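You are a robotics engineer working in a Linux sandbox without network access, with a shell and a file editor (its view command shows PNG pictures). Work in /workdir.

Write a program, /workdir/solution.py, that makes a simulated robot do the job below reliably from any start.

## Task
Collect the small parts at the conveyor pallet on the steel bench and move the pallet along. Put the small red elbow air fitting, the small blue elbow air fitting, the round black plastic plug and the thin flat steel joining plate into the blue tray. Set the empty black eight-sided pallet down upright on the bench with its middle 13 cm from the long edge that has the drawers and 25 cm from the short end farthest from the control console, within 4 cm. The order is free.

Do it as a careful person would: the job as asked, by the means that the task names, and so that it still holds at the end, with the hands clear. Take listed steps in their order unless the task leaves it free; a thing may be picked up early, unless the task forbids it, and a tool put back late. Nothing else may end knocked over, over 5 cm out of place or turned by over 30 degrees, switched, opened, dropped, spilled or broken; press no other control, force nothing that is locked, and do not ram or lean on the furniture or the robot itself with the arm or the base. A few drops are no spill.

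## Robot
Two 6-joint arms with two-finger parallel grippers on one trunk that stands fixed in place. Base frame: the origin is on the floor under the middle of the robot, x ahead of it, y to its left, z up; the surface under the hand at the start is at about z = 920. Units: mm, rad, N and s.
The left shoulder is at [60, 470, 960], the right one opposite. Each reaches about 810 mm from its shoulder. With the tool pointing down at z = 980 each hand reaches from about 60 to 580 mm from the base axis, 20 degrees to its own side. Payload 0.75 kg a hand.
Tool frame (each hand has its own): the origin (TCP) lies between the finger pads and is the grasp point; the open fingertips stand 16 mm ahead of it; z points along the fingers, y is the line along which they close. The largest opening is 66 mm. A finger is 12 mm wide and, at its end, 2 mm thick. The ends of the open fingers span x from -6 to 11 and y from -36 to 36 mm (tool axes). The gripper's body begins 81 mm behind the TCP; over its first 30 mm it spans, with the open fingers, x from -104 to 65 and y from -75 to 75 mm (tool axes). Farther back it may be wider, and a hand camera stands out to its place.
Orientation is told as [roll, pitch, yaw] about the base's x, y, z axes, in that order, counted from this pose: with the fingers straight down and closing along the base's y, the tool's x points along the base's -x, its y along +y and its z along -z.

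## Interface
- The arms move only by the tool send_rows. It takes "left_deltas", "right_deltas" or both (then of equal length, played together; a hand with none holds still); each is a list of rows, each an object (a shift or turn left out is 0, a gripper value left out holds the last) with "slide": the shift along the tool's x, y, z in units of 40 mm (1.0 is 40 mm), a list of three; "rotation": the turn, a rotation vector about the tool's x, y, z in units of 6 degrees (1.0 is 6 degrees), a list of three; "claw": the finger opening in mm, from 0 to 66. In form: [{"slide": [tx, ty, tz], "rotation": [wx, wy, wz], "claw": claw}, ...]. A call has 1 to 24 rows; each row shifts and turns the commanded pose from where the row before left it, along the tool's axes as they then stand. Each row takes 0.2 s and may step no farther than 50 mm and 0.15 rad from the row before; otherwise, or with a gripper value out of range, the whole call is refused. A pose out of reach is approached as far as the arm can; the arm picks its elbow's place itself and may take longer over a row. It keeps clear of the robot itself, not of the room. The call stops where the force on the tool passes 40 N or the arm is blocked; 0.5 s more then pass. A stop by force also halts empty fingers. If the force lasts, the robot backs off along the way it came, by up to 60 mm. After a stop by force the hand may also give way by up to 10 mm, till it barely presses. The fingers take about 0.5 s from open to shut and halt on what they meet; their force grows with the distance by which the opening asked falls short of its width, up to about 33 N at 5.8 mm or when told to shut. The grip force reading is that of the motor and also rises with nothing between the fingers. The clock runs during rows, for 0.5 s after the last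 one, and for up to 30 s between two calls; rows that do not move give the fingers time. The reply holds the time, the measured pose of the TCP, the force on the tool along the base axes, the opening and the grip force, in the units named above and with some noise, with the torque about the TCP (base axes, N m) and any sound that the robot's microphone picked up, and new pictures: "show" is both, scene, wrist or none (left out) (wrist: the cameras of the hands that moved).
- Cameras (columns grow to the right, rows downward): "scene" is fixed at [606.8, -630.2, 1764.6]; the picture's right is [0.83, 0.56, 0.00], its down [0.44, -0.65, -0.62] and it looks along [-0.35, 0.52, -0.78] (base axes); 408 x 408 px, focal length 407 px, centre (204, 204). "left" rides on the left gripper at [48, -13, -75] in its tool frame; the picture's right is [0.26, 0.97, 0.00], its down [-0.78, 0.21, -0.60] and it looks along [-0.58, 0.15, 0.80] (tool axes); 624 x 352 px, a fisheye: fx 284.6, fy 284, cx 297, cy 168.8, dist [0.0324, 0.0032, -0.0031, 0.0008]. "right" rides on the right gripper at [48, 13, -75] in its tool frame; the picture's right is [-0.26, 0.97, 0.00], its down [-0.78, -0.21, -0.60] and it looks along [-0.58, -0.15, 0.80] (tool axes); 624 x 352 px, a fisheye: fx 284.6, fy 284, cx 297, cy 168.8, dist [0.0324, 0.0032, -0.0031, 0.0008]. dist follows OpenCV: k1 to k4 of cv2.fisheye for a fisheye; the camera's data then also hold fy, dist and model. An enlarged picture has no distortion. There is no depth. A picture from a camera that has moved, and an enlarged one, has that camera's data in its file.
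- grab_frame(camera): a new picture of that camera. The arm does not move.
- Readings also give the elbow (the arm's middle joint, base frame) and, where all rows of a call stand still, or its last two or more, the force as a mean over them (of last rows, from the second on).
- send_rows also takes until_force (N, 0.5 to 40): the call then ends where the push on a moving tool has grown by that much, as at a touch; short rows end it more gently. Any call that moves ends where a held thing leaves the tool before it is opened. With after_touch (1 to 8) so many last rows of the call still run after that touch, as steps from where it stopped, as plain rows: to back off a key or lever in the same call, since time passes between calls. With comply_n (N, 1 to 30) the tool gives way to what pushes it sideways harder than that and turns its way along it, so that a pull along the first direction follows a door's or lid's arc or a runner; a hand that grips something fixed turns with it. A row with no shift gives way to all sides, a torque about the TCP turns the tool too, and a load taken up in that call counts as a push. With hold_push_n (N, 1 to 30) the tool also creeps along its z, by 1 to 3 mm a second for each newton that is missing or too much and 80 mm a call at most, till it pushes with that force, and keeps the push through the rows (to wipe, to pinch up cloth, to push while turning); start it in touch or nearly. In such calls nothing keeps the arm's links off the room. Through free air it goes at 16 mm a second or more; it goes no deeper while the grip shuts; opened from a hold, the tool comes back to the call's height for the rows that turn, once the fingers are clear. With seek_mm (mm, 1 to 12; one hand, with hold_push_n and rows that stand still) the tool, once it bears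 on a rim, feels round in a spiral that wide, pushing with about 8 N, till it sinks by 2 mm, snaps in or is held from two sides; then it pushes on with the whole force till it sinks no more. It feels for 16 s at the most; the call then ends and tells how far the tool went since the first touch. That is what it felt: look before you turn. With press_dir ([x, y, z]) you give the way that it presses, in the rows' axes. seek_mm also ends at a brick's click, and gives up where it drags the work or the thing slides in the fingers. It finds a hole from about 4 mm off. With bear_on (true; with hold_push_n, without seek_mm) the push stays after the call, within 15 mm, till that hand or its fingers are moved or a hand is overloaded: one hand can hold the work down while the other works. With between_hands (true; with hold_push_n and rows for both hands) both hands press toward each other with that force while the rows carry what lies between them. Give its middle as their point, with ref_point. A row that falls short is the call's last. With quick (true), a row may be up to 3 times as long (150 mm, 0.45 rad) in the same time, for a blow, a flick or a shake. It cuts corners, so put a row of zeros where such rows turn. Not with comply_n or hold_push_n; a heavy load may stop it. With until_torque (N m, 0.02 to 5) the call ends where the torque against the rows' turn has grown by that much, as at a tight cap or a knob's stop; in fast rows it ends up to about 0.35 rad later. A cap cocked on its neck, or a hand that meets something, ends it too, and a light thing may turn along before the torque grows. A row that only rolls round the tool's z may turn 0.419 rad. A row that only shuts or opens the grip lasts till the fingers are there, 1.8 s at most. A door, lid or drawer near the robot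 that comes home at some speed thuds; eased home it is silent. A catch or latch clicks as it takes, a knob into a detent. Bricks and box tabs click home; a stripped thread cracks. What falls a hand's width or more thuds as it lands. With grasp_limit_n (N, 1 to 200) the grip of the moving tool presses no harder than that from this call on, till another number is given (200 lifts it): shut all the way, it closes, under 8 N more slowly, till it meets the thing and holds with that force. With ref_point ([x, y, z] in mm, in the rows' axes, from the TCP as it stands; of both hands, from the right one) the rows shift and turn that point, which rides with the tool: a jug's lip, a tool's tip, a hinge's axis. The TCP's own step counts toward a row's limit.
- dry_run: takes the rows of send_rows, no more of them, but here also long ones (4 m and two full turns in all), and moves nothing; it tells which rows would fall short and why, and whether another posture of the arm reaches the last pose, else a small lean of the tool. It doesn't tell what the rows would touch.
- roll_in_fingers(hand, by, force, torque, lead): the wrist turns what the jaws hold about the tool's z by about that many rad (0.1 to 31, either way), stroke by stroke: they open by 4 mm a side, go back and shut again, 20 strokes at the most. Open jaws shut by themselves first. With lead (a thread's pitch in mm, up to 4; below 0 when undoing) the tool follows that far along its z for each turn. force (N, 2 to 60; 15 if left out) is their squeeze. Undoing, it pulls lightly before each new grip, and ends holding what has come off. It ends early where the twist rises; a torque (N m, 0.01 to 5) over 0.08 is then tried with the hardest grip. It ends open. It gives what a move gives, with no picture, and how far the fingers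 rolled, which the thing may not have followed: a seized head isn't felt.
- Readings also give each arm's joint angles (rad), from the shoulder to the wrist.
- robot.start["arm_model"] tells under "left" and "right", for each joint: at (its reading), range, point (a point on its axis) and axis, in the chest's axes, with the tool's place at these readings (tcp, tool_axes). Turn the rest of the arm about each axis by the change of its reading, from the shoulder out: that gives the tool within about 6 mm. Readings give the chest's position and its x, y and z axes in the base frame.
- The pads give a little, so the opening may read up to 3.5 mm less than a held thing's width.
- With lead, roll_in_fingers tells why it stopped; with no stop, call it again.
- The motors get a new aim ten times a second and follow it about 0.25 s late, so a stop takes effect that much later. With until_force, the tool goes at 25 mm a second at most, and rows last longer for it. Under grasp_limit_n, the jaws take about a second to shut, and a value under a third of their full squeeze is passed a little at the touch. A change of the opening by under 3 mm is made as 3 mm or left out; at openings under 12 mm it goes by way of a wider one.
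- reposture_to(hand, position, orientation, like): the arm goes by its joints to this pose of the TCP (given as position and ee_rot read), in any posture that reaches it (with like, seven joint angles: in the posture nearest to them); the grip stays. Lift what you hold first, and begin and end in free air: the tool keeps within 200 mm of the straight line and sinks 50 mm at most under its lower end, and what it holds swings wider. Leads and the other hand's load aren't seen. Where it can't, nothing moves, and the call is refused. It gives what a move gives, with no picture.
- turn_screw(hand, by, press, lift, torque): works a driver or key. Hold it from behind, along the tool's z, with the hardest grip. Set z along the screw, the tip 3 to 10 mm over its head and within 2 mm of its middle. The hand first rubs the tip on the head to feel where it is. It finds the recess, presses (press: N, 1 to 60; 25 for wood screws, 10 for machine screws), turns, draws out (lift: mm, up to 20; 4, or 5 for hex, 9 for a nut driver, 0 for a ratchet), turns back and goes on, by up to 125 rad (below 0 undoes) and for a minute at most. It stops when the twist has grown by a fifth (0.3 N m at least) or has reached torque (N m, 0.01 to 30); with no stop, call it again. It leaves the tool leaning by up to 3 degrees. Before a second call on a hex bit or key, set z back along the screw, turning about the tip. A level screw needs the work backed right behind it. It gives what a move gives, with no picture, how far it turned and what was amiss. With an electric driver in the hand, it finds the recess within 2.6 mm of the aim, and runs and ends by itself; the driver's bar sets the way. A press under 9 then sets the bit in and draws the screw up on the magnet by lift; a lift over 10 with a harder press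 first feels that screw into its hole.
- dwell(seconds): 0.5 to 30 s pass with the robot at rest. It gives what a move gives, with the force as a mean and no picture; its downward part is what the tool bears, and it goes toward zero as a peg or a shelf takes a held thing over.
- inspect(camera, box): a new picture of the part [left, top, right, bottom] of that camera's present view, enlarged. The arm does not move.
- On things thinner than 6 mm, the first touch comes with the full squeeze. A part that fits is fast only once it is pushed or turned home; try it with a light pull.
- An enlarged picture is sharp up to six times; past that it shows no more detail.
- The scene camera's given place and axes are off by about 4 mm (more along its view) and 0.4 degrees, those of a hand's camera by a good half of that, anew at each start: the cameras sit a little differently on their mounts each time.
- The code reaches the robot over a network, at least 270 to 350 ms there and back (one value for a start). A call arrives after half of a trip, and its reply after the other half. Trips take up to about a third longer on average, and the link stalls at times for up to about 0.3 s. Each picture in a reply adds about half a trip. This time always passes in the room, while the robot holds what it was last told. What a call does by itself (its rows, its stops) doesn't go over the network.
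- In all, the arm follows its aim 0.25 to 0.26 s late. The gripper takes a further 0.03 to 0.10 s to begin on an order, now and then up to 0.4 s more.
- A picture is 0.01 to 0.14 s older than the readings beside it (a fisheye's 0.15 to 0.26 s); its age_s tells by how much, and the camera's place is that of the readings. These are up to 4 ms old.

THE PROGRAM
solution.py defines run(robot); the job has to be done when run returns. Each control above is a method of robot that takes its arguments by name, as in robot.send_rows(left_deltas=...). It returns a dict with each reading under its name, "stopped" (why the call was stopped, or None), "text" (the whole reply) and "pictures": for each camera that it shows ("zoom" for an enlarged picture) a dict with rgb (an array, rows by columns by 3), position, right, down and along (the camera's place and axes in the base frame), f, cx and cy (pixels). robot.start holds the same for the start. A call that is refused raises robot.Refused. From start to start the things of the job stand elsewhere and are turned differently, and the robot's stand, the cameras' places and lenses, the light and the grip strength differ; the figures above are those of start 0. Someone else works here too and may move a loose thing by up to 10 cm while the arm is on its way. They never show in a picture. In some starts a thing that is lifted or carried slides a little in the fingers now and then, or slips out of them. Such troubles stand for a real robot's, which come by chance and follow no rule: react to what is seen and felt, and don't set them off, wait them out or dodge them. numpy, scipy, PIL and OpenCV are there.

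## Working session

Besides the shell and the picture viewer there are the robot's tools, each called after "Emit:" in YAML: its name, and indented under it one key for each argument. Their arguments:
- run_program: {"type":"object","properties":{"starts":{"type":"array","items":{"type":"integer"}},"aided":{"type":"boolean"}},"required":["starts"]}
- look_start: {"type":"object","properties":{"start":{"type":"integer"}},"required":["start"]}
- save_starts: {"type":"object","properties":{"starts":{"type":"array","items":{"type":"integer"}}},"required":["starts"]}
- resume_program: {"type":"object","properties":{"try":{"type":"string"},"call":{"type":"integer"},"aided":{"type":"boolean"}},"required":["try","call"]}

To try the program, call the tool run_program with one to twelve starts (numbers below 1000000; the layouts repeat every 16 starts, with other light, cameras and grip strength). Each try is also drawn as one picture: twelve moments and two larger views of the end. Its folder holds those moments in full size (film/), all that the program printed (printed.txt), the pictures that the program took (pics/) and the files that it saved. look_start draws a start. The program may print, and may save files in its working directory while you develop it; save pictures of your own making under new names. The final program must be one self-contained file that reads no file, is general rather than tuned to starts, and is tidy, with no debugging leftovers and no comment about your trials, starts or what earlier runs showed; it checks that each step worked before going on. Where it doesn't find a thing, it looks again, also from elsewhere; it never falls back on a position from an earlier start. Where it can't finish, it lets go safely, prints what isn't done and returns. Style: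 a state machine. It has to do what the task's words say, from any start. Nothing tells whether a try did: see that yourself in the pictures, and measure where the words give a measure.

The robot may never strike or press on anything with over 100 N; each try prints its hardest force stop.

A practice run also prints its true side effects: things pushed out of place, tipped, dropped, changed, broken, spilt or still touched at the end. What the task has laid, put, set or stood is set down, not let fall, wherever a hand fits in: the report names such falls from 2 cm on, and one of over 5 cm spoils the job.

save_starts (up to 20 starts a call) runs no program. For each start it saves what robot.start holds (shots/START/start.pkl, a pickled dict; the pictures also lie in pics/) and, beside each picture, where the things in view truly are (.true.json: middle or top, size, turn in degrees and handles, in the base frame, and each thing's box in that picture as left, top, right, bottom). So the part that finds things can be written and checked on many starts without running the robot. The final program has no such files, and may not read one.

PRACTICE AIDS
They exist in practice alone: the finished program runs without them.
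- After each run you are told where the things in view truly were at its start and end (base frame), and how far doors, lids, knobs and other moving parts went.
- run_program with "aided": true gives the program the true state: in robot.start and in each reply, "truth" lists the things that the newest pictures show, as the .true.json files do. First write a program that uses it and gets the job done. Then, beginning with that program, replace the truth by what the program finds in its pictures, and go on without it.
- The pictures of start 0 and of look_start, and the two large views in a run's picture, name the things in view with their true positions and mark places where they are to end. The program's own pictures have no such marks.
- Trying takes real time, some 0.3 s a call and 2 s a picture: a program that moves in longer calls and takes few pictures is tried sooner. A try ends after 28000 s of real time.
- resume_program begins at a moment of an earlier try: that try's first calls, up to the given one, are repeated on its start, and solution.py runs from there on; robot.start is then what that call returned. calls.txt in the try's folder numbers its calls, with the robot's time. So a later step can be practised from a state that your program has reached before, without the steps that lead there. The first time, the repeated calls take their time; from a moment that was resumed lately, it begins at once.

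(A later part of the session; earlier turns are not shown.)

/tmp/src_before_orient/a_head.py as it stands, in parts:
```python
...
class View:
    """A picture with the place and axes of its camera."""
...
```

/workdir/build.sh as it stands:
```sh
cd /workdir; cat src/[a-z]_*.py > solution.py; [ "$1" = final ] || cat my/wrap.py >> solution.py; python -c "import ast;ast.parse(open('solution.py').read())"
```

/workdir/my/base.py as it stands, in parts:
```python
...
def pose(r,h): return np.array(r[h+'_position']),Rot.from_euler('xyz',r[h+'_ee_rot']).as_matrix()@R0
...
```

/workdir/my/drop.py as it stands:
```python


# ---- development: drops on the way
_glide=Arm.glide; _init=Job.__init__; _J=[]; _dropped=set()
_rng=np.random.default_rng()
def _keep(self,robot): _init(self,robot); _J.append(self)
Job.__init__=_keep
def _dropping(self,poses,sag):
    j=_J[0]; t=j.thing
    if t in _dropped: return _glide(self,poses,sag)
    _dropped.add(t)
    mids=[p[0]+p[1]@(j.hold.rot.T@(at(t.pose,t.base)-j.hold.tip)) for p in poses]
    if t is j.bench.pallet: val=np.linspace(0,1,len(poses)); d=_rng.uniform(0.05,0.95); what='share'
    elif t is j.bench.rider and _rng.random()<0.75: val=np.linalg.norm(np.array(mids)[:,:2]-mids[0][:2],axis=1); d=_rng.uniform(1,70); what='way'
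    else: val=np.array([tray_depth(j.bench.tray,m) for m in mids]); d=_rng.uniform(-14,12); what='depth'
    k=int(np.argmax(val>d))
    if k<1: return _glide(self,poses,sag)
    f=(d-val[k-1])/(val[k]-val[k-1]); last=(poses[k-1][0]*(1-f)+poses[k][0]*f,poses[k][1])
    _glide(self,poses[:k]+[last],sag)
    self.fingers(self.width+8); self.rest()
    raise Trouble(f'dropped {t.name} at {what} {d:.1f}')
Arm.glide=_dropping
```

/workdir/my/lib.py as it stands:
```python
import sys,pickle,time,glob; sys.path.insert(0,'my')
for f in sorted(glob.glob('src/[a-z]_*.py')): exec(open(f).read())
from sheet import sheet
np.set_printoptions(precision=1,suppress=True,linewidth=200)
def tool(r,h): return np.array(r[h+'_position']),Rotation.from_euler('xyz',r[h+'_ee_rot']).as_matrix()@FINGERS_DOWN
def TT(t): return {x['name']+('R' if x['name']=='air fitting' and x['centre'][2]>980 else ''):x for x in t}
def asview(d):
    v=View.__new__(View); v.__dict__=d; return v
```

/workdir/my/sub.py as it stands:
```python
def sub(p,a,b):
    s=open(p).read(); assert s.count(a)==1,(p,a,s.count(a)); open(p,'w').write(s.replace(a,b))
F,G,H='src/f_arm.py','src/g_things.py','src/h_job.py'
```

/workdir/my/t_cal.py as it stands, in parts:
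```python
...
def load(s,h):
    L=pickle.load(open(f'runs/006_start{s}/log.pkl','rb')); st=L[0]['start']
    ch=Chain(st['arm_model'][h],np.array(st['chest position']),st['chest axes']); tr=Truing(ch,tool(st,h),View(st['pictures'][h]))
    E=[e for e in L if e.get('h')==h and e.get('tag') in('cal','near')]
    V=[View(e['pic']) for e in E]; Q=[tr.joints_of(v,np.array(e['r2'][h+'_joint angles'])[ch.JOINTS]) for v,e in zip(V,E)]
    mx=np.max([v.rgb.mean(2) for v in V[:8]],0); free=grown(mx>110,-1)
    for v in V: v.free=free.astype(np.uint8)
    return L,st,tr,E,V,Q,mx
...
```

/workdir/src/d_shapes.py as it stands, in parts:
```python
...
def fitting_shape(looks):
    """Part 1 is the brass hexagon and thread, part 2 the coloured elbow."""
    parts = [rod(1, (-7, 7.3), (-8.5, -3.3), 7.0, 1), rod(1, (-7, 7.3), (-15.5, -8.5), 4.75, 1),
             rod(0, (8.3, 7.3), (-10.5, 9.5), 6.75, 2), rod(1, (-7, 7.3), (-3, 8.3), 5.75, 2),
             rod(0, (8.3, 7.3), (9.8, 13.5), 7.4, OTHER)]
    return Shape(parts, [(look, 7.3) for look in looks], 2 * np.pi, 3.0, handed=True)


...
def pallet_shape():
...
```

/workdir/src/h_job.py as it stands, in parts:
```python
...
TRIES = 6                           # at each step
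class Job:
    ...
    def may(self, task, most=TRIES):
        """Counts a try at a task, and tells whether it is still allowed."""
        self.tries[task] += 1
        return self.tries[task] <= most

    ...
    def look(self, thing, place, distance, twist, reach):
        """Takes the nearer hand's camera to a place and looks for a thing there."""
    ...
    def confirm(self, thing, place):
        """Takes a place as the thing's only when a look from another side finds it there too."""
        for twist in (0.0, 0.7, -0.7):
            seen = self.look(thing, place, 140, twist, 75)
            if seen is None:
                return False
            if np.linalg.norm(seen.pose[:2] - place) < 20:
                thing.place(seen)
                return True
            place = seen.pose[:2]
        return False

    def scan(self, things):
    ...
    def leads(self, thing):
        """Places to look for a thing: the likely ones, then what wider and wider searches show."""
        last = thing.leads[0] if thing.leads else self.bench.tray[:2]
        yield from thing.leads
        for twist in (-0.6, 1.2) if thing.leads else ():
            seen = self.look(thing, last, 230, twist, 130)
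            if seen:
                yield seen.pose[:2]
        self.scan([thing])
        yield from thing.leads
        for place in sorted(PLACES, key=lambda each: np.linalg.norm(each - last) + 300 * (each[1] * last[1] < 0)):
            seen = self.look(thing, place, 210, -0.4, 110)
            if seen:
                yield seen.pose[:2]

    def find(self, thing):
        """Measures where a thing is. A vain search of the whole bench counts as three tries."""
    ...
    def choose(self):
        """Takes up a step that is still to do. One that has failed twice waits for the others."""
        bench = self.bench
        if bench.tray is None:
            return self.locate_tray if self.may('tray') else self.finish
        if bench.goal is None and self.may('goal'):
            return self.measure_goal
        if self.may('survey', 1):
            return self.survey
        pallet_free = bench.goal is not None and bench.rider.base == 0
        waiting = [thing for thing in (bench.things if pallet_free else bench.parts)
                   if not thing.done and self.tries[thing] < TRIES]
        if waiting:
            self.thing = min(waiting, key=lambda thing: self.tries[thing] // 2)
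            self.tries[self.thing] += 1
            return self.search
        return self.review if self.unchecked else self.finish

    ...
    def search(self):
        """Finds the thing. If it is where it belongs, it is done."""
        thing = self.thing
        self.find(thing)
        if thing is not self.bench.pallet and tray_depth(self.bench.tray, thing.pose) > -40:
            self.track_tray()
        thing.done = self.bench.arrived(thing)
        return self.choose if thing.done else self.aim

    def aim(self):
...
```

View /workdir/runs/024_start404/film.png

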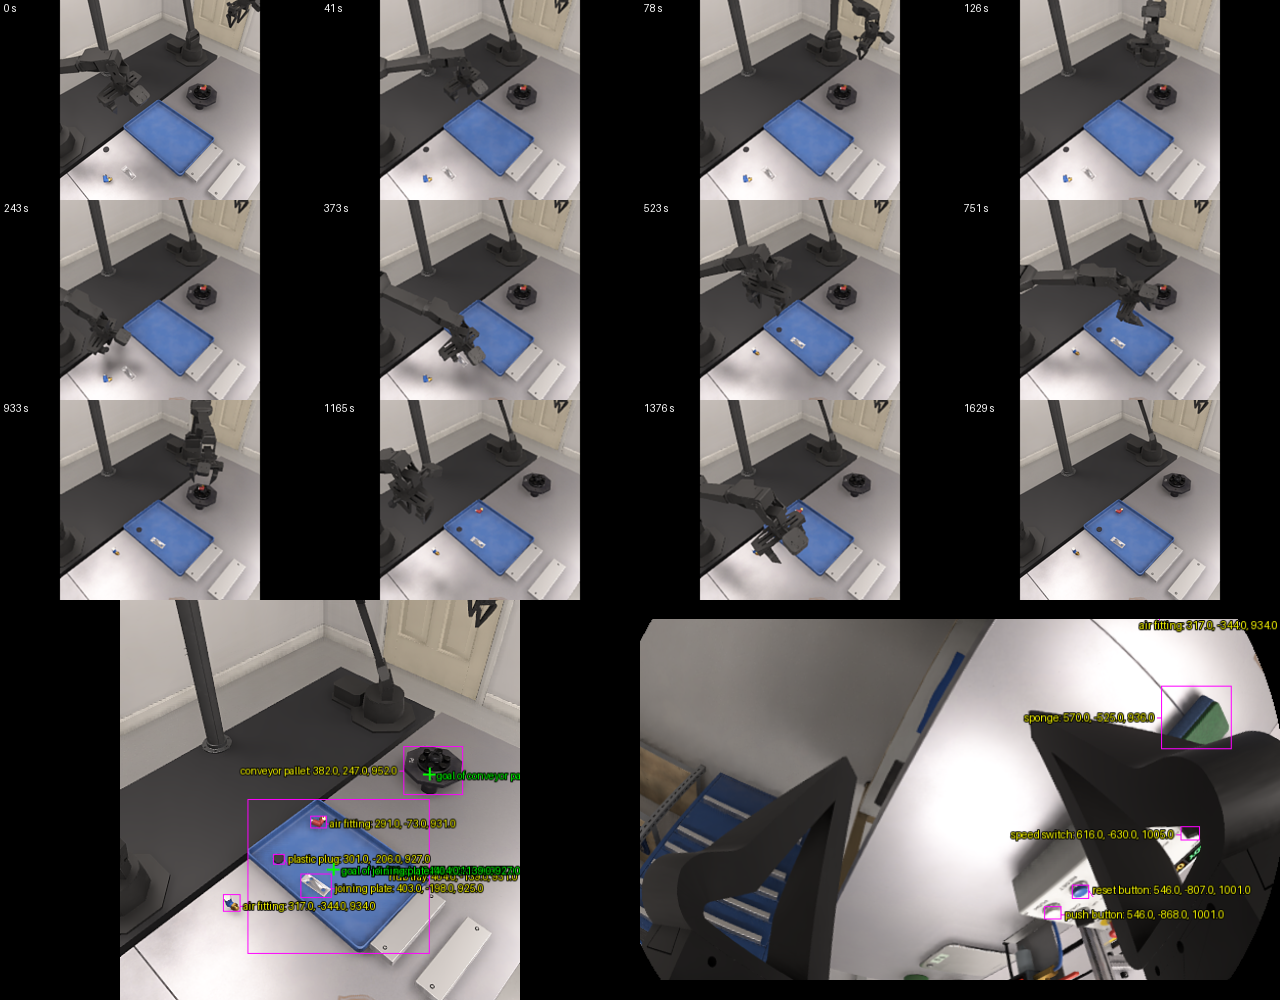

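View /workdir/runs/024_start412/film.png

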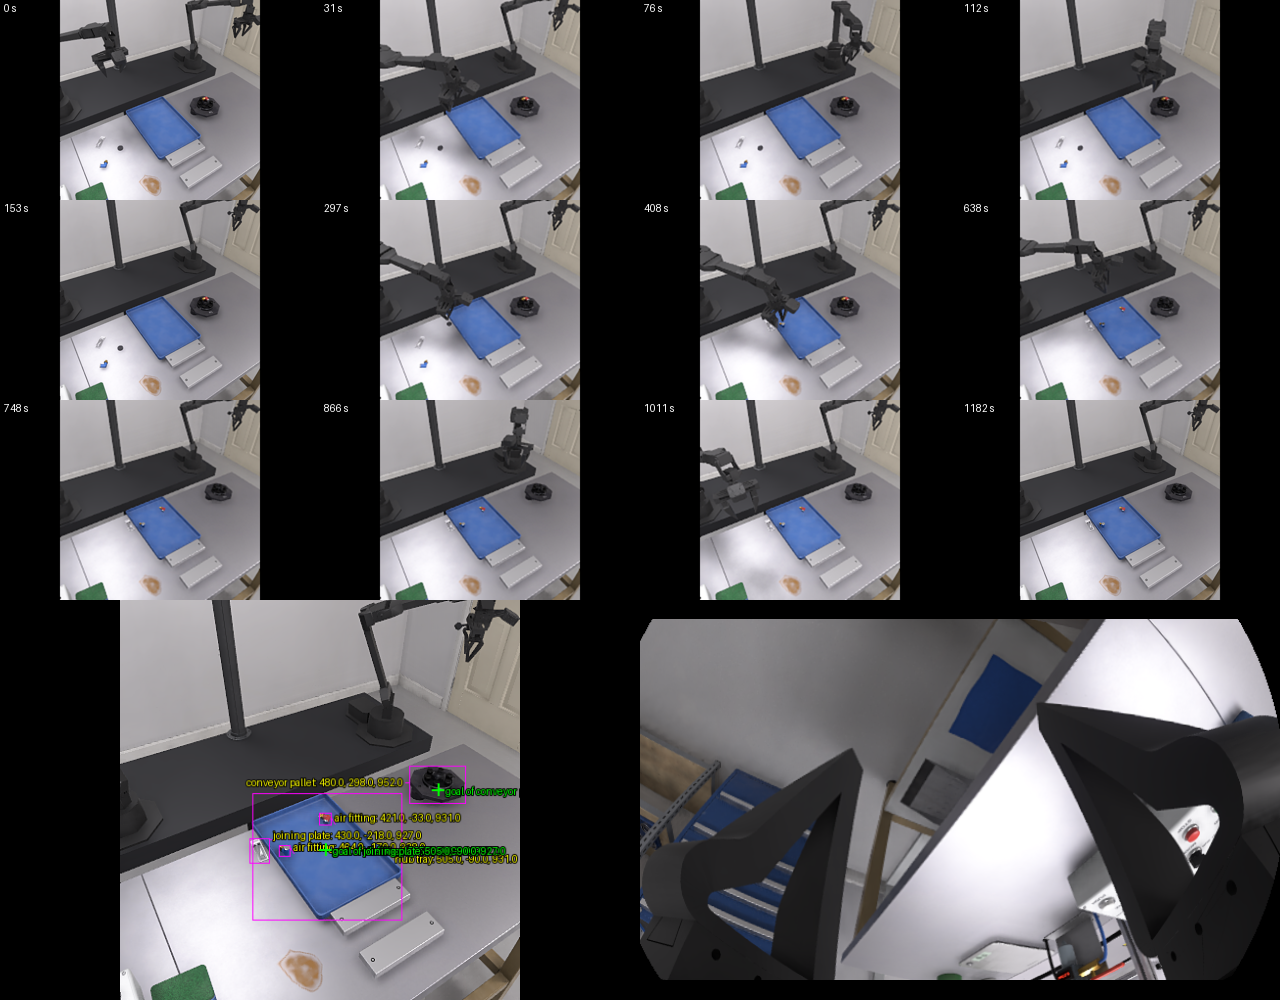

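```bash
cd /workdir; cat my/vw.py; grep -v nudge runs/024_start404/log.txt | grep -n -i "blue" | cut -c1-170 | head -70; echo; grep -v nudge runs/024_start412/log.txt | grep -i "plug\|plate" | cut -c1-170 | grep -v "none at" | head -90
```

```text
exec(open('my/lib.py').read())
def views(d,name=None,ns=None):
    for v in pickle.load(open(f'{d}/views.pkl','rb')):
        if name and name not in v['name']: continue
        if ns and v['n'] not in ns: continue
        w=View({**v['lens'],'rgb':cv2.imdecode(v['lens']['rgb'],1)}); w.position,w.axes=v['position'],v['axes']
        w.free=np.unpackbits(v['free'])[:w.free.size].reshape(w.free.shape); w.meta=v; yield w
if __name__=='__main__' and len(sys.argv)>2:
    V={v.meta['n']:v for v in views(sys.argv[1],None,[int(x) for x in sys.argv[2:]])}
    sheet([v.rgb*(0.6+0.4*v.free[...,None]) for v in V.values()],min(5,len(V)),(330,330))
4:[101 145s] scan {'the plastic plug': [[276.0, -353.0]], 'the joining plate': [[414.0, -357.0], [367.0, 213.0], [262.0, -270.0]], 'the blue fitting': [[377.0, -423.0]], 
10:[113 212s] matches the blue fitting [0.84]
11:[113 212s] spot the blue fitting [ 379.6 -424.9  150.     1. ] base 0.0 guise 0 err [1.6 6.1]
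117:[278 421s] matches the blue fitting [0.84]
118:[278 421s] spot the blue fitting [ 379.9 -425.1  150.     1. ] base 0.0 guise 0 err [1.9 5.9]
122:[282 429s] matches the blue fitting [0.8]
123:[282 429s] spot the blue fitting [ 380.2 -424.3  148.     1. ] base 0.0 guise 0 err [2.2 6.7]
133:[303 455s] glide RAISED Trouble('dropped the blue fitting at depth 0.1')
134:[303 455s] carry RAISED Trouble('dropped the blue fitting at depth 0.1')
138:[310 464s] matches the blue fitting []
139:[310 464s] spot the blue fitting none at [ 363.4 -250. ]
140:[314 478s] matches the blue fitting [0.25, 0.16]
141:[314 478s] spot the blue fitting none at [ 380.2 -424.3]
142:[318 486s] matches the blue fitting [0.82, 0.52, 0.49, 0.47, 0.42]
143:[318 486s] spot the blue fitting [ 319.3 -336.6  186.     1. ] base 0.0 guise 2 err [2.3 7.4]
144:[322 509s] matches the blue fitting [0.43, 0.27, 0.26, 0.23, 0.18]
145:[322 509s] spot the blue fitting none at [ 319.3 -336.6]
146:[326 526s] matches the blue fitting []
147:[326 526s] spot the blue fitting none at [ 363.4 -250. ]
148:[338 532s] scan {'the blue fitting': [[317.0, -337.0]]}
149:[342 574s] matches the blue fitting [0.49, 0.27, 0.26, 0.23, 0.18]
150:[342 574s] spot the blue fitting none at [ 316.9 -336.6]
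151:[346 592s] matches the blue fitting [0.34, 0.33, 0.33, 0.31, 0.29]
152:[346 592s] spot the blue fitting none at [ 340. -315.]
153:[350 614s] matches the blue fitting []
154:[350 614s] spot the blue fitting none at [ 340. -180.]
155:[354 620s] matches the blue fitting []
156:[354 620s] spot the blue fitting none at [ 470. -315.]
157:[358 642s] matches the blue fitting []
158:[358 642s] spot the blue fitting none at [ 470. -180.]
159:[362 660s] matches the blue fitting []
160:[362 660s] spot the blue fitting none at [ 340. -450.]
161:[366 670s] matches the blue fitting []
162:[366 670s] spot the blue fitting none at [340. -45.]
163:[370 678s] matches the blue fitting []
164:[370 678s] spot the blue fitting none at [ 470. -450.]
165:[374 685s] matches the blue fitting []
166:[374 685s] spot the blue fitting none at [470. -45.]
167:[378 691s] matches the blue fitting []
168:[378 691s] spot the blue fitting none at [ 600. -315.]
169:[381 714s] matches the blue fitting []
170:[381 714s] spot the blue fitting none at [ 600. -180.]
171:[385 738s] matches the blue fitting []
172:[385 738s] spot the blue fitting none at [ 600. -450.]
173:[389 751s] matches the blue fitting []
174:[389 751s] spot the blue fitting none at [600. -45.]
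175:[395 776s] matches the blue fitting []
176:[395 776s] spot the blue fitting none at [340.  90.]
177:[399 797s] matches the blue fitting []
178:[399 797s] spot the blue fitting none at [470.  90.]
179:[403 816s] matches the blue fitting []
180:[403 816s] spot the blue fitting none at [600.  90.]
181:[407 829s] matches the blue fitting []
182:[407 829s] spot the blue fitting none at [340. 225.]
183:[411 837s] matches the blue fitting []
184:[411 837s] spot the blue fitting none at [470. 225.]
185:[415 842s] matches the blue fitting []
186:[415 842s] spot the blue fitting none at [600. 225.]
187:[419 848s] matches the blue fitting []
188:[419 848s] spot the blue fitting none at [340. 360.]
189:[423 853s] matches the blue fitting []
190:[423 853s] spot the blue fitting none at [470. 360.]
191:[427 858s] matches the blue fitting []
192:[427 858s] spot the blue fitting none at [600. 360.]
193:[427 858s] search RAISED Trouble('the blue fitting is not to be found')
297:[582 1119s] matches the blue fitting [0.48, 0.27, 0.26, 0.23, 0.18]
298:[582 1119s] spot the blue fitting none at [ 316.9 -336.6]
299:[586 1139s] matches the blue fitting [0.47, 0.31, 0.3, 0.29, 0.27]
300:[586 1139s] spot the blue fitting none at [ 316.9 -336.6]
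301:[589 1166s] matches the blue fitting [0.81, 0.51, 0.46, 0.42, 0.39]

[106 153s] scan {'the plastic plug': [[517.0, -310.0]], 'the joining plate': [[439.0, -371.0], [665.0, -143.0], [666.0, -32.0]], 'the blue fitting': [[554.0, -398.0]], 't
[122 227s] matches the joining plate [0.84]
[122 227s] spot the joining plate [ 445.8 -367.2   44.9    1. ] base 0.0 guise 0 err [-2.2  0.8]
[126 232s] matches the plastic plug [0.87]
[126 232s] spot the plastic plug [ 520.1 -305.9    0.     1. ] base 0.0 guise 0 err [-2.9  1.1]
[130 237s] matches the plastic plug [0.86]
[130 237s] spot the plastic plug [ 520.2 -305.8    0.     1. ] base 0.0 guise 0 err [-2.8  1.2]
[134 242s] matches the plastic plug []
[134 242s] aim RAISED Trouble('the plastic plug is no longer there')
[141 251s] matches the plastic plug [0.1]
[146 258s] matches the plastic plug [0.26]
[149 264s] matches the plastic plug [0.94]
[149 264s] spot the plastic plug [ 438.3 -294.2    0.     1. ] base 0.0 guise 0 err [-0.7  0.8]
[153 270s] matches the plastic plug [0.9]
[153 270s] spot the plastic plug [ 436.3 -294.2    0.     1. ] base 0.0 guise 0 err [-2.7  0.8]
[157 276s] matches the plastic plug [0.9]
[157 276s] spot the plastic plug [ 436.9 -295.1    0.     1. ] base 0.0 guise 0 err [-2.1 -0.1]
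[174 299s] glide RAISED Trouble('dropped the plastic plug at depth -11.1')
[174 299s] carry RAISED Trouble('dropped the plastic plug at depth -11.1')
[181 308s] matches the joining plate [0.85]
[181 308s] spot the joining plate [ 446.3 -366.7   44.9    1. ] base 0.0 guise 0 err [-1.7  1.3]
[185 315s] matches the joining plate [0.91]
[185 315s] spot the joining plate [ 445.7 -364.8   44.9    1. ] base 0.0 guise 0 err [-2.3  3.2]
[206 343s] glide RAISED Trouble('dropped the joining plate at depth -10.3')
[206 343s] carry RAISED Trouble('dropped the joining plate at depth -10.3')
[213 353s] matches the joining plate [0.62, 0.59, 0.51, 0.47]
[213 353s] spot the joining plate [ 428.8 -218.4   86.     1. ] base 0.0 guise 1 err [-1.2 -0.4]
[216 362s] aim RAISED Trouble('there is no room to grip the joining plate')
[460 756s] matches the plastic plug [0.32]
[463 759s] matches the plastic plug [0.11]
[467 765s] matches the plastic plug [0.28]
[470 770s] matches the plastic plug [0.45]
[482 777s] scan {'the plastic plug': []}
[485 790s] matches the plastic plug [0.3]
[489 795s] matches the plastic plug [0.39]
[493 801s] matches the plastic plug [0.27]
[497 806s] matches the plastic plug [0.22]
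[501 812s] matches the plastic plug [0.13]
[505 818s] matches the plastic plug [0.45]
[509 824s] matches the plastic plug [0.15, 0.14]
[513 829s] matches the plastic plug [0.17]
[517 835s] matches the plastic plug []
[521 840s] matches the plastic plug []
[525 847s] matches the plastic plug []
[528 853s] matches the plastic plug [0.51]
[533 866s] matches the plastic plug []
[537 871s] matches the plastic plug [0.39]
[541 877s] matches the plastic plug [0.32]
[546 884s] matches the plastic plug []
[550 889s] matches the plastic plug [0.36]
[554 895s] matches the plastic plug []
[559 901s] matches the plastic plug []
[563 906s] matches the plastic plug [0.46]
[567 912s] matches the plastic plug []
[567 912s] search RAISED Trouble('the plastic plug is not to be found')
[574 927s] matches the joining plate [0.6, 0.58, 0.53, 0.5]
[574 927s] spot the joining plate [ 428.7 -218.5   86.     1. ] base 0.0 guise 1 err [-1.3 -0.5]
[577 937s] aim RAISED Trouble('there is no room to grip the joining plate')
[582 943s] matches the joining plate [0.6, 0.59, 0.5, 0.45]
[582 943s] spot the joining plate [ 428.5 -218.1   86.     1. ] base 0.0 guise 1 err [-1.5 -0.1]
[584 952s] aim RAISED Trouble('there is no room to grip the joining plate')
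[598 960s] scan {'the plastic plug': []}
[602 975s] matches the plastic plug [0.13]
[606 981s] matches the plastic plug [0.29]
[610 986s] matches the plastic plug []
[613 990s] matches the plastic plug [0.14]
[618 998s] matches the plastic plug [0.45]
[621 1002s] matches the plastic plug [0.48]
[625 1008s] matches the plastic plug [0.29]
[629 1013s] matches the plastic plug [0.27]
[633 1019s] matches the plastic plug [0.24]
[637 1025s] matches the plastic plug []
[641 1030s] matches the plastic plug [0.51]
[645 1036s] matches the plastic plug [0.04]
[650 1047s] matches the plastic plug []
[654 1052s] matches the plastic plug [0.31]
[658 1058s] matches the plastic plug [0.4]
[662 1064s] matches the plastic plug []
[666 1069s] matches the plastic plug []
[670 1075s] matches the plastic plug [0.34]
[674 1080s] matches the plastic plug []
[679 1087s] matches the plastic plug []
[683 1093s] matches the plastic plug [0.46]
[683 1093s] search RAISED Trouble('the plastic plug is not to be found')
[690 1107s] matches the joining plate [0.6, 0.58, 0.53, 0.5]
[690 1107s] spot the joining plate [ 428.9 -218.3   86.     1. ] base 0.0 guise 1 err [-1.1 -0.3]
[693 1118s] aim RAISED Trouble('there is no room to grip the joining plate')
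[698 1123s] matches the joining plate [0.6, 0.58, 0.52, 0.47]
[698 1123s] spot the joining plate [ 428.8 -218.4   86.     1. ] base 0.0 guise 1 err [-1.2 -0.4]
[700 1133s] aim RAISED Trouble('there is no room to grip the joining plate')
```

```bash
cd /workdir; python my/vw.py runs/024_start404 318 322 342 346 586; cat my/sheet.py
```

```text
import cv2,numpy as np
def sheet(ims,cols,size,path='my/a.png',bgr=False):
    out=[]
    for im in ims:
        if im.ndim==2: im=np.dstack([im]*3)
        im=np.clip(im,0,255).astype(np.uint8)
        s=min(size[0]/im.shape[1],size[1]/im.shape[0]); im=cv2.resize(im,(int(im.shape[1]*s),int(im.shape[0]*s)),interpolation=cv2.INTER_AREA if s<1 else cv2.INTER_LINEAR)
        out.append(cv2.copyMakeBorder(im if bgr else im[:,:,::-1].copy(),0,size[1]-im.shape[0]+2,0,size[0]-im.shape[1]+2,0))
    while len(out)%cols: out.append(out[0]*0)
    cv2.imwrite(path,np.vstack([np.hstack(out[i:i+cols]) for i in range(0,len(out),cols)]))
```

View /workdir/my/a.png

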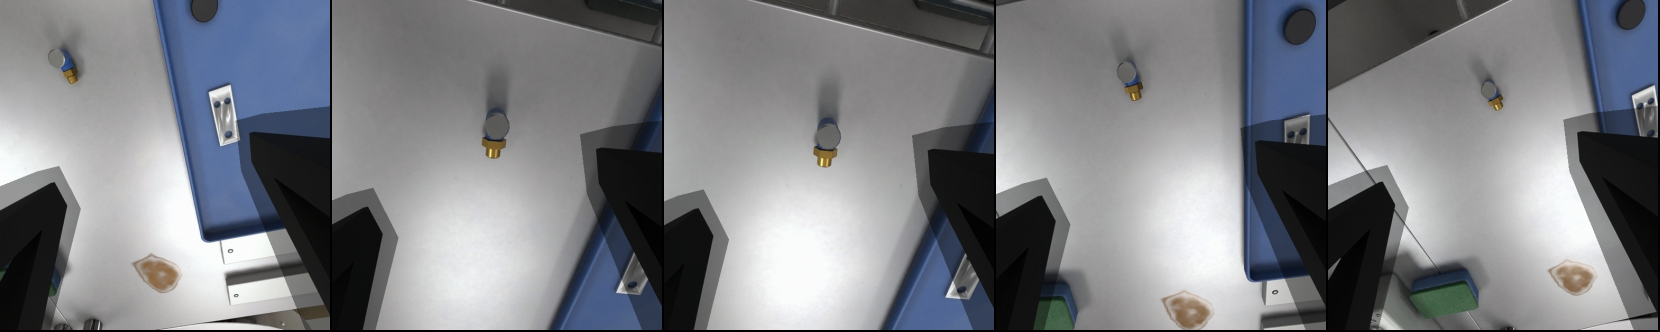

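```bash
cd /workdir; python - <<'E'
exec(open('my/sub.py').read())
sub(H,'''        """Takes a place as the thing's only when a look from another side finds it there too."""
        for twist in (0.0, 0.7, -0.7):
            seen = self.look(thing, place, 140, twist, 75)
            if seen is None:
                return False
            if np.linalg.norm(seen.pose[:2] - place) < 20:
                thing.place(seen)
                return True
            place = seen.pose[:2]
        return False
''','''        """Takes a place as the thing's only when a close look, from one of three sides, finds it there too."""
        for twist in (0.0, 0.9, -0.9):
            seen = self.look(thing, place, 140, twist, 75)
            if seen and np.linalg.norm(seen.pose[:2] - place) < 20:
                thing.place(seen)
                return True
            place = seen.pose[:2] if seen else place
        return False
''')
sub(H,'''            seen = self.look(thing, last, 230, twist, 130)
            if seen:
                yield seen.pose[:2]
''','''            seen = self.look(thing, last, 230, twist, 130)
            if seen:
                thing.place(seen)
                yield seen.pose[:2]
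''')
sub(H,'''            seen = self.look(thing, place, 210, -0.4, 110)
            if seen:
                yield seen.pose[:2]
''','''            seen = self.look(thing, place, 210, -0.4, 110)
            if seen:
                thing.place(seen)
                yield seen.pose[:2]
''')
sub(H,'One that has failed twice waits','One that has failed three times waits')
sub(H,'self.tries[thing] // 2','self.tries[thing] // 3')
sub(H,'''        return self.choose if thing.done else self.aim
''','''        return self.aim if not thing.done and self.may(('grip', thing), 2 * TRIES) else self.choose
''')
E
sh build.sh; cat my/drop.py >> solution.py; awk 'length>120' src/*.py; sed -n '/def leads/,/def find/p' src/h_job.py
```

```text
    def leads(self, thing):
        """Places to look for a thing: the likely ones, then what wider and wider searches show."""
        last = thing.leads[0] if thing.leads else self.bench.tray[:2]
        yield from thing.leads
        for twist in (-0.6, 1.2) if thing.leads else ():
            seen = self.look(thing, last, 230, twist, 130)
            if seen:
                thing.place(seen)
                yield seen.pose[:2]
        self.scan([thing])
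        yield from thing.leads
        for place in sorted(PLACES, key=lambda each: np.linalg.norm(each - last) + 300 * (each[1] * last[1] < 0)):
            seen = self.look(thing, place, 210, -0.4, 110)
            if seen:
                thing.place(seen)
                yield seen.pose[:2]

    def find(self, thing):
```

Emit:
run_program:
  starts: [404,412,407,409]
  aided: true

```text
start 404: the program ran to its end; ended at 944 s after 556 calls; force stops 0; side effects: none; picture: runs/025_start404/film.png
truly, at the start (base frame, mm): air fitting middle [378.0, 132.0, 991.0], turned -151.0 degrees; hub tray middle [405.0, -140.0, 931.0], turned 180.0 degrees; air fitting middle [378.0, -431.0, 927.0], turned 148.0 degrees; plastic plug middle [276.0, -361.0, 923.0], turned 102.0 degrees; joining plate middle [415.0, -364.0, 921.0], turned -91.0 degrees; conveyor pallet middle [378.0, 129.0, 952.0], turned -151.0 degrees; bench front strip top [375.0, -500.0, 920.0], turned 180.0 degrees; fittings drawer middle [398.0, -280.0, 783.0], slid to 0.0 (shut 0.0, open 320.0); sponge middle [570.0, -525.0, 936.0]; start button middle [546.0, -622.0, 1001.0], slid to -0.0 (shut 0.0, open 4.0)
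truly, at the end (base frame, mm): air fitting middle [297.0, -91.0, 934.0], turned 112.0 degrees; hub tray middle [404.0, -141.0, 931.0], turned -180.0 degrees; air fitting middle [379.0, -144.0, 938.0], turned -134.0 degrees; plastic plug middle [298.0, -201.0, 927.0], turned 100.0 degrees; joining plate middle [402.0, -226.0, 925.0], turned 107.0 degrees; conveyor pallet middle [384.0, 247.0, 952.0], turned -151.0 degrees; bench front strip top [375.0, -500.0, 920.0], turned 180.0 degrees; start button middle [546.0, -622.0, 1001.0], slid to -0.0 (shut 0.0, open 4.0); reset button middle [546.0, -807.0, 1001.0], slid to -0.0 (shut 0.0, open 4.0); speed switch middle [616.0, -630.0, 1005.0], turned to 0.0 degrees (shut 0.0, open 90.0); push button middle [546.0, -868.0, 1001.0], slid to -0.0 (shut 0.0, open 4.0); sponge middle [570.0, -525.0, 936.0]; mode switch middle [616.0, -707.0, 1005.0], turned to 0.0 degrees (shut 0.0, open 90.0)
truly, parts that move: fittings drawer slides from 0 (shut) to 320 (open) mm: 0 at the start, 0 to 0 on the way, 0 at the end; start button slides from 0 (shut) to 4 (open) mm: -0 at the start, -0 to -0 on the way, -0 at the end; stop button slides from 0 (shut) to 4 (open) mm: -0 at the start, -0 to -0 on the way, -0 at the end; jog button slides from 0 (shut) to 4 (open) mm: -0 at the start, -0 to -0 on the way, -0 at the end; speed switch turns from 0 (shut) to 90 (open) degrees: 0 at the start, 0 to 0 on the way, 0 at the end; mode switch turns from 0 (shut) to 90 (open) degrees: 0 at the start, 0 to 0 on the way, 0 at the end; tools drawer slides from 0 (shut) to 320 (open) mm: 0 at the start, 0 to 0 on the way, 0 at the end; gate switch turns from 0 (shut) to 90 (open) degrees: 0 at the start, 0 to 0 on the way, 0 at the end
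carry: dropped the plastic plug at depth -0.6
carry: dropped the joining plate at depth -10.5
carry: it slipped out of the fingers
carry: it slipped out of the fingers
carry: dropped the red fitting at depth 5.9
carry: dropped the pallet at share 0.5
All parts are in the tray and the pallet is in place.
calls 556 t 944 cpu 190

start 412: the program did not end by itself; ended at 797 s after 486 calls; force stops 0; side effects: elbow was dropped, not set down; air fitting was let fall 7 cm into its place; air fitting was let fall 4 cm into its place; picture: runs/025_start412/film.png
truly, at the start (base frame, mm): air fitting middle [527.0, 153.0, 991.0], turned -11.0 degrees; hub tray middle [505.0, -90.0, 931.0], turned -180.0 degrees; air fitting middle [562.0, -393.0, 927.0], turned -122.0 degrees; plastic plug middle [523.0, -307.0, 923.0], turned -39.0 degrees; joining plate middle [448.0, -368.0, 921.0], turned -135.0 degrees; conveyor pallet middle [529.0, 155.0, 952.0], turned -11.0 degrees; bench front strip top [475.0, -450.0, 920.0], turned -180.0 degrees; fittings drawer middle [498.0, -230.0, 783.0], slid to 0.0 (shut 0.0, open 320.0)
truly, at the end (base frame, mm): air fitting middle [532.0, 41.0, 927.0], turned -1.0 degrees; hub tray middle [505.0, -90.0, 931.0], turned 180.0 degrees; air fitting middle [513.0, -95.0, 938.0], turned 155.0 degrees; plastic plug middle [413.0, -146.0, 927.0], turned -22.0 degrees; joining plate middle [416.0, -177.0, 925.0], turned -96.0 degrees; conveyor pallet middle [478.0, 298.0, 952.0], turned -14.0 degrees; bench front strip top [475.0, -450.0, 920.0], turned -180.0 degrees; fittings drawer middle [498.0, -230.0, 783.0], slid to 0.0 (shut 0.0, open 320.0)
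truly, parts that move: fittings drawer slides from 0 (shut) to 320 (open) mm: 0 at the start, 0 to 0 on the way, 0 at the end; stop button slides from 0 (shut) to 4 (open) mm: -0 at the start, -0 to -0 on the way, -0 at the end; jog button slides from 0 (shut) to 4 (open) mm: -0 at the start, -0 to -0 on the way, -0 at the end; start button slides from 0 (shut) to 4 (open) mm: -0 at the start, -0 to -0 on the way, -0 at the end; speed switch turns from 0 (shut) to 90 (open) degrees: 0 at the start, 0 to 0 on the way, 0 at the end; mode switch turns from 0 (shut) to 90 (open) degrees: 0 at the start, 0 to 0 on the way, 0 at the end; tools drawer slides from 0 (shut) to 320 (open) mm: 0 at the start, 0 to 0 on the way, 0 at the end; gate switch turns from 0 (shut) to 90 (open) degrees: 0 at the start, 0 to 0 on the way, 0 at the end
carry: dropped the plastic plug at depth -8.9
carry: dropped the joining plate at depth 11.4
carry: dropped the blue fitting at depth 11.5
carry: dropped the red fitting at way 68.0
aim: there is no room to grip the red fitting
aim: there is no room to grip the red fitting
carry: dropped the pallet at share 0.1
grip: the fingers came down on something beside the pallet

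start 407: the program ran to its end; ended at 806 s after 487 calls; force stops 0; side effects: joining plate was let fall 5 cm into its place; picture: runs/025_start407/film.png
truly, at the start (base frame, mm): air fitting middle [449.0, 229.0, 991.0], turned 121.0 degrees; hub tray middle [379.0, -82.0, 931.0], turned -178.0 degrees; air fitting middle [472.0, -261.0, 927.0], turned 164.0 degrees; plastic plug middle [393.0, -299.0, 923.0], turned -18.0 degrees; joining plate middle [440.0, -344.0, 921.0], turned 116.0 degrees; conveyor pallet middle [446.0, 229.0, 952.0], turned 121.0 degrees; bench front strip top [375.0, -450.0, 920.0], turned -180.0 degrees; fittings drawer middle [398.0, -230.0, 783.0], slid to 0.0 (shut 0.0, open 320.0); tools drawer middle [398.0, 250.0, 783.0], slid to 0.0 (shut 0.0, open 320.0)
truly, at the end (base frame, mm): air fitting middle [269.0, -27.0, 931.0], turned 14.0 degrees; hub tray middle [379.0, -82.0, 931.0], turned -178.0 degrees; air fitting middle [392.0, -111.0, 931.0], turned -168.0 degrees; plastic plug middle [373.0, -139.0, 927.0], turned -28.0 degrees; joining plate middle [333.0, -156.0, 925.0], turned -63.0 degrees; conveyor pallet middle [385.0, 296.0, 952.0], turned 121.0 degrees; bench front strip top [375.0, -450.0, 920.0], turned -180.0 degrees; stop button middle [546.0, -633.0, 1001.0], slid to -0.0 (shut 0.0, open 4.0); jog button middle [546.0, -695.0, 1001.0], slid to -0.0 (shut 0.0, open 4.0); start button middle [546.0, -572.0, 1001.0], slid to -0.0 (shut 0.0, open 4.0); reset button middle [546.0, -757.0, 1001.0], slid to -0.0 (shut 0.0, open 4.0); push button middle [546.0, -818.0, 1001.0], slid to -0.0 (shut 0.0, open 4.0); mode switch middle [617.0, -656.0, 1005.0], turned to 0.0 degrees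 (shut 0.0, open 90.0); speed switch middle [617.0, -579.0, 1005.0], turned to 0.0 degrees (shut 0.0, open 90.0); gate switch middle [617.0, -733.0, 1005.0], turned to 0.0 degrees (shut 0.0, open 90.0); sponge middle [570.0, -475.0, 936.0]
truly, parts that move: fittings drawer slides from 0 (shut) to 320 (open) mm: 0 at the start, 0 to 0 on the way, 0 at the end; tools drawer slides from 0 (shut) to 320 (open) mm: 0 at the start, 0 to 0 on the way, 0 at the end; stop button slides from 0 (shut) to 4 (open) mm: -0 at the start, -0 to -0 on the way, -0 at the end; jog button slides from 0 (shut) to 4 (open) mm: -0 at the start, -0 to -0 on the way, -0 at the end; start button slides from 0 (shut) to 4 (open) mm: -0 at the start, -0 to -0 on the way, -0 at the end; mode switch turns from 0 (shut) to 90 (open) degrees: 0 at the start, 0 to 0 on the way, 0 at the end; speed switch turns from 0 (shut) to 90 (open) degrees: 0 at the start, 0 to 0 on the way, 0 at the end; reset button slides from 0 (shut) to 4 (open) mm: -0 at the start, -0 to -0 on the way, -0 at the end
carry: dropped the plastic plug at depth -12.0
carry: dropped the joining plate at depth 11.9
carry: dropped the blue fitting at depth 7.5
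carry: dropped the red fitting at way 65.8
aim: the red fitting is no longer there
carry: dropped the pallet at share 0.5
All parts are in the tray and the pallet is in place.
calls 487 t 806 cpu 173

start 409: the program ran to its end; ended at 1129 s after 627 calls; force stops 0; side effects: none; picture: runs/025_start409/film.png
truly, at the start (base frame, mm): air fitting middle [406.0, 190.0, 991.0], turned -111.0 degrees; hub tray middle [405.0, -90.0, 931.0], turned -180.0 degrees; air fitting middle [463.0, -309.0, 927.0], turned 12.0 degrees; plastic plug middle [274.0, -333.0, 923.0], turned 104.0 degrees; joining plate middle [385.0, -360.0, 921.0], turned 117.0 degrees; conveyor pallet middle [408.0, 188.0, 952.0], turned -111.0 degrees; bench front strip top [375.0, -450.0, 920.0], turned -180.0 degrees; fittings drawer middle [398.0, -230.0, 783.0], slid to 0.0 (shut 0.0, open 320.0); tools drawer middle [398.0, 250.0, 783.0], slid to 0.0 (shut 0.0, open 320.0); sponge middle [570.0, -475.0, 936.0]
truly, at the end (base frame, mm): air fitting middle [316.0, -31.0, 931.0], turned -60.0 degrees; hub tray middle [404.0, -89.0, 931.0], turned 180.0 degrees; air fitting middle [339.0, -90.0, 934.0], turned 53.0 degrees; plastic plug middle [295.0, -157.0, 927.0], turned -113.0 degrees; joining plate middle [381.0, -147.0, 925.0], turned -81.0 degrees; conveyor pallet middle [385.0, 297.0, 952.0], turned -110.0 degrees; bench front strip top [375.0, -450.0, 920.0], turned -180.0 degrees; stop button middle [546.0, -633.0, 1001.0], slid to -0.0 (shut 0.0, open 4.0); jog button middle [546.0, -695.0, 1001.0], slid to -0.0 (shut 0.0, open 4.0); start button middle [546.0, -572.0, 1001.0], slid to -0.0 (shut 0.0, open 4.0); reset button middle [546.0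, -757.0, 1001.0], slid to -0.0 (shut 0.0, open 4.0); push button middle [546.0, -818.0, 1001.0], slid to -0.0 (shut 0.0, open 4.0); mode switch middle [617.0, -656.0, 1005.0], turned to 0.0 degrees (shut 0.0, open 90.0); speed switch middle [617.0, -579.0, 1005.0], turned to 0.0 degrees (shut 0.0, open 90.0); gate switch middle [617.0, -733.0, 1005.0], turned to 0.0 degrees (shut 0.0, open 90.0); sponge middle [570.0, -475.0, 936.0]
truly, parts that move: fittings drawer slides from 0 (shut) to 320 (open) mm: 0 at the start, 0 to 0 on the way, 0 at the end; tools drawer slides from 0 (shut) to 320 (open) mm: 0 at the start, 0 to 0 on the way, 0 at the end; start button slides from 0 (shut) to 4 (open) mm: -0 at the start, -0 to -0 on the way, -0 at the end; mode switch turns from 0 (shut) to 90 (open) degrees: 0 at the start, 0 to 0 on the way, 0 at the end; speed switch turns from 0 (shut) to 90 (open) degrees: 0 at the start, 0 to 0 on the way, 0 at the end; stop button slides from 0 (shut) to 4 (open) mm: -0 at the start, -0 to -0 on the way, -0 at the end; jog button slides from 0 (shut) to 4 (open) mm: -0 at the start, -0 to -0 on the way, -0 at the end; gate switch turns from 0 (shut) to 90 (open) degrees: 0 at the start, 0 to 0 on the way, 0 at the end
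carry: dropped the plastic plug at depth 9.9
carry: it slipped out of the fingers
carry: dropped the blue fitting at depth 0.5
grip: the fingers came down on something beside the blue fitting
grip: the fingers came down on something beside the blue fitting
carry: dropped the red fitting at way 57.2
carry: dropped the pallet at share 0.5
aim: the pallet is no longer there
All parts are in the tray and the pallet is in place.
calls 627 t 1129 cpu 310
```

```bash
cd /workdir; ls -la runs/025_start412; tail -5 runs/025_start412/printed.txt; tail -8 runs/025_start412/calls.txt | cut -c1-250; grep -v nudge runs/025_start412/log.txt | tail -30 | cut -c1-200; free -m; dmesg 2>/dev/null | tail -5
```

```text
total 1156
drwxr-xr-x   4 agent agent    4096 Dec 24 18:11 .
drwxr-xr-x 124 agent agent    4096 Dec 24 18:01 ..
-rw-r--r--   1 agent agent    9919 Jan  1  1970 calls.txt
drwxr-xr-x   2 agent agent    4096 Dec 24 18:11 film
-rw-r--r--   1 agent agent 1042893 Jan  1  1970 film.png
-rw-r--r--   1 agent agent   22419 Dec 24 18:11 log.txt
drwxr-xr-x   2 agent agent    4096 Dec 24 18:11 pics
-rw-r--r--   1 agent agent     372 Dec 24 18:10 printed.txt
-rw-r--r--   1 agent agent   75462 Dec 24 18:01 solution.py
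carry: dropped the red fitting at way 68.0
aim: there is no room to grip the red fitting
aim: there is no room to grip the red fitting
carry: dropped the pallet at share 0.1
grip: the fingers came down on something beside the pallet
479 780.2 s inspect
480 787.9 s dwell
481 789.2 s dwell
482 789.6 s grab_frame
483 793.4 s send_rows
484 794.8 s dwell
485 796.1 s dwell
486 796.5 s inspect
[425 706s] search -> aim
[425 706s] choose [532.2 164.8 966.4] yaw 0.01 lean 0.3 roll 0.0 w 34.0 strain 0.6
[426 711s] settle [ 0.1 -0.5  2. ] rot [ 0.7 -0.2 -0.5]
[429 714s] matches the pallet [0.54]
[429 714s] spot the pallet [530.4 166.4 165.6   1. ] base 0.0 guise 0 err [ 2.4 -0.6]
[429 714s] aim -> grip
[430 717s] fingers 37 -> 37.0 at [531.5 165.3 994.9]
[434 722s] settle [-0.1  0.7 -4.5] rot [0.1 0.1 0.1]
[447 736s] lower [ 0.6 -0.   0.2] z 46.6 rot [-0.1 -0.3 -0. ] f [-5.3, 5.1, 2.4]
[448 737s] fingers 0 -> 33.0 at [531.9 166.2 966.6]
[448 737s] grip -> carry
[448 737s] choose [483.8 296.5 966.6] yaw 0.01 lean 0.3 roll 0.0 w 34.0 strain 0.0
[448 737s] plan_way [60, 60, 60, 60, 60, 60]
[456 747s] glide [ 1.1 -1.5  3.7] w 33.0 z [59, 52, 55, 59, 66, 64, 63, 64]
[456 747s] carry -> release
[457 748s] settle [-0.  -0.2 -0.3] rot [ 0.5  0.8 -0.3]
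[467 760s] lower [-0.5 -0.6  3. ] z 47.6 rot [-0.3 -0.5  0.1] f [-7.8, 3.9, -2.6]
[468 762s] fingers 37 -> 37.0 at [482.5 296.  967.5]
[470 765s] fingers 66 -> 65.9 at [ 483.2  296.2 1029.8]
[470 765s] release -> search
[475 771s] matches the pallet [0.5]
[475 771s] spot the pallet [481.4 296.6 166.5   1. ] base 0.0 guise 0 err [ 3.4 -1.4]
[475 771s] search -> choose
[479 780s] matches the pallet []
[479 780s] matches the red fitting [0.84]
[479 780s] spot the red fitting [533.9  39.   -2.   -1. ] base 0.0 guise 0 err [ 1.9 -2. ]
[482 789s] track_tray [503.2 -94.5 179.6]
[482 789s] search -> aim
[482 789s] choose [534.1  30.  925.7] yaw -1.61 lean 0.75 roll 0.0 w 26.0 strain 1.4
[483 793s] settle [ 0.2  1.2 -2. ] rot [ 1.3 -0.3  0.1]
               total        used        free      shared  buff/cache   available
Mem:            3984         332        3598          13         276        3652
Swap:              0           0           0
```

```bash
cd /workdir; ls runs/025_start412/pics | tail -6; f=$(ls runs/025_start412/pics/*.json | grep -v true | tail -1); echo $f; cat $f
```

```text
528_zoom.json
528_zoom.png
532_left.json
532_left.png
536_zoom.json
536_zoom.png
runs/025_start412/pics/536_zoom.json
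{"position": [522.5, 124.3, 990.6], "right": [0.9773, 0.1477, -0.1519], "down": [0.1815, -0.2135, 0.9599], "along": [0.1093, -0.9657, -0.2355], "f": 427.5, "cx": 275.8, "cy": 329.7, "age_s": 0.227}
```

```bash
cd /workdir; cat > my/t_flat.py <<'E'
exec(open('my/lib.py').read())
import json,resource
resource.setrlimit(resource.RLIMIT_AS,(3<<30,3<<30))
p=json.load(open('runs/025_start412/pics/536_zoom.json')); p['rgb']=cv2.imread('runs/025_start412/pics/536_zoom.png')[:,:,::-1].copy()
for dz in (60,30,20,10,0,-5,-9,-12):
    v=View(p); v.position[2]+=dz
    for name,sh,reach in (('pallet',pallet_shape(),80),('fitting',fitting_shape([brassy,reddish]),40)):
        t=time.time()
        try: r=[round(float(m[0]),2) for m in sh.search(v,np.array([534.,39.]),reach)]
        except BaseException as e: r=repr(e)[:90]
        print(dz,name,r,'%.1fs'%(time.time()-t),resource.getrusage(0).ru_maxrss//1024,'MB',flush=True)
E
timeout 400 python my/t_flat.py
```

```text
60 pallet [] 1.3s 235 MB
60 fitting [0.13] 0.8s 235 MB
30 pallet [0.13] 2.4s 236 MB
30 fitting [0.45] 0.9s 236 MB
20 pallet [] 1.3s 236 MB
20 fitting [0.53] 0.8s 236 MB
10 pallet [0.13] 2.8s 238 MB
10 fitting [0.59] 0.8s 238 MB
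0 pallet [0.1] 4.5s 302 MB
0 fitting [0.82] 0.9s 302 MB
-5 pallet [0.09] 8.3s 540 MB
-5 fitting [0.72] 0.9s 540 MB
-9 pallet MemoryError((19873, 19873), dtype('float64')) 22.8s 1773 MB
-9 fitting [0.64] 0.9s 1773 MB
-12 pallet MemoryError((8899, 8899), dtype('float64')) 36.0s 2328 MB
-12 fitting [0.58] 0.9s 2328 MB
```

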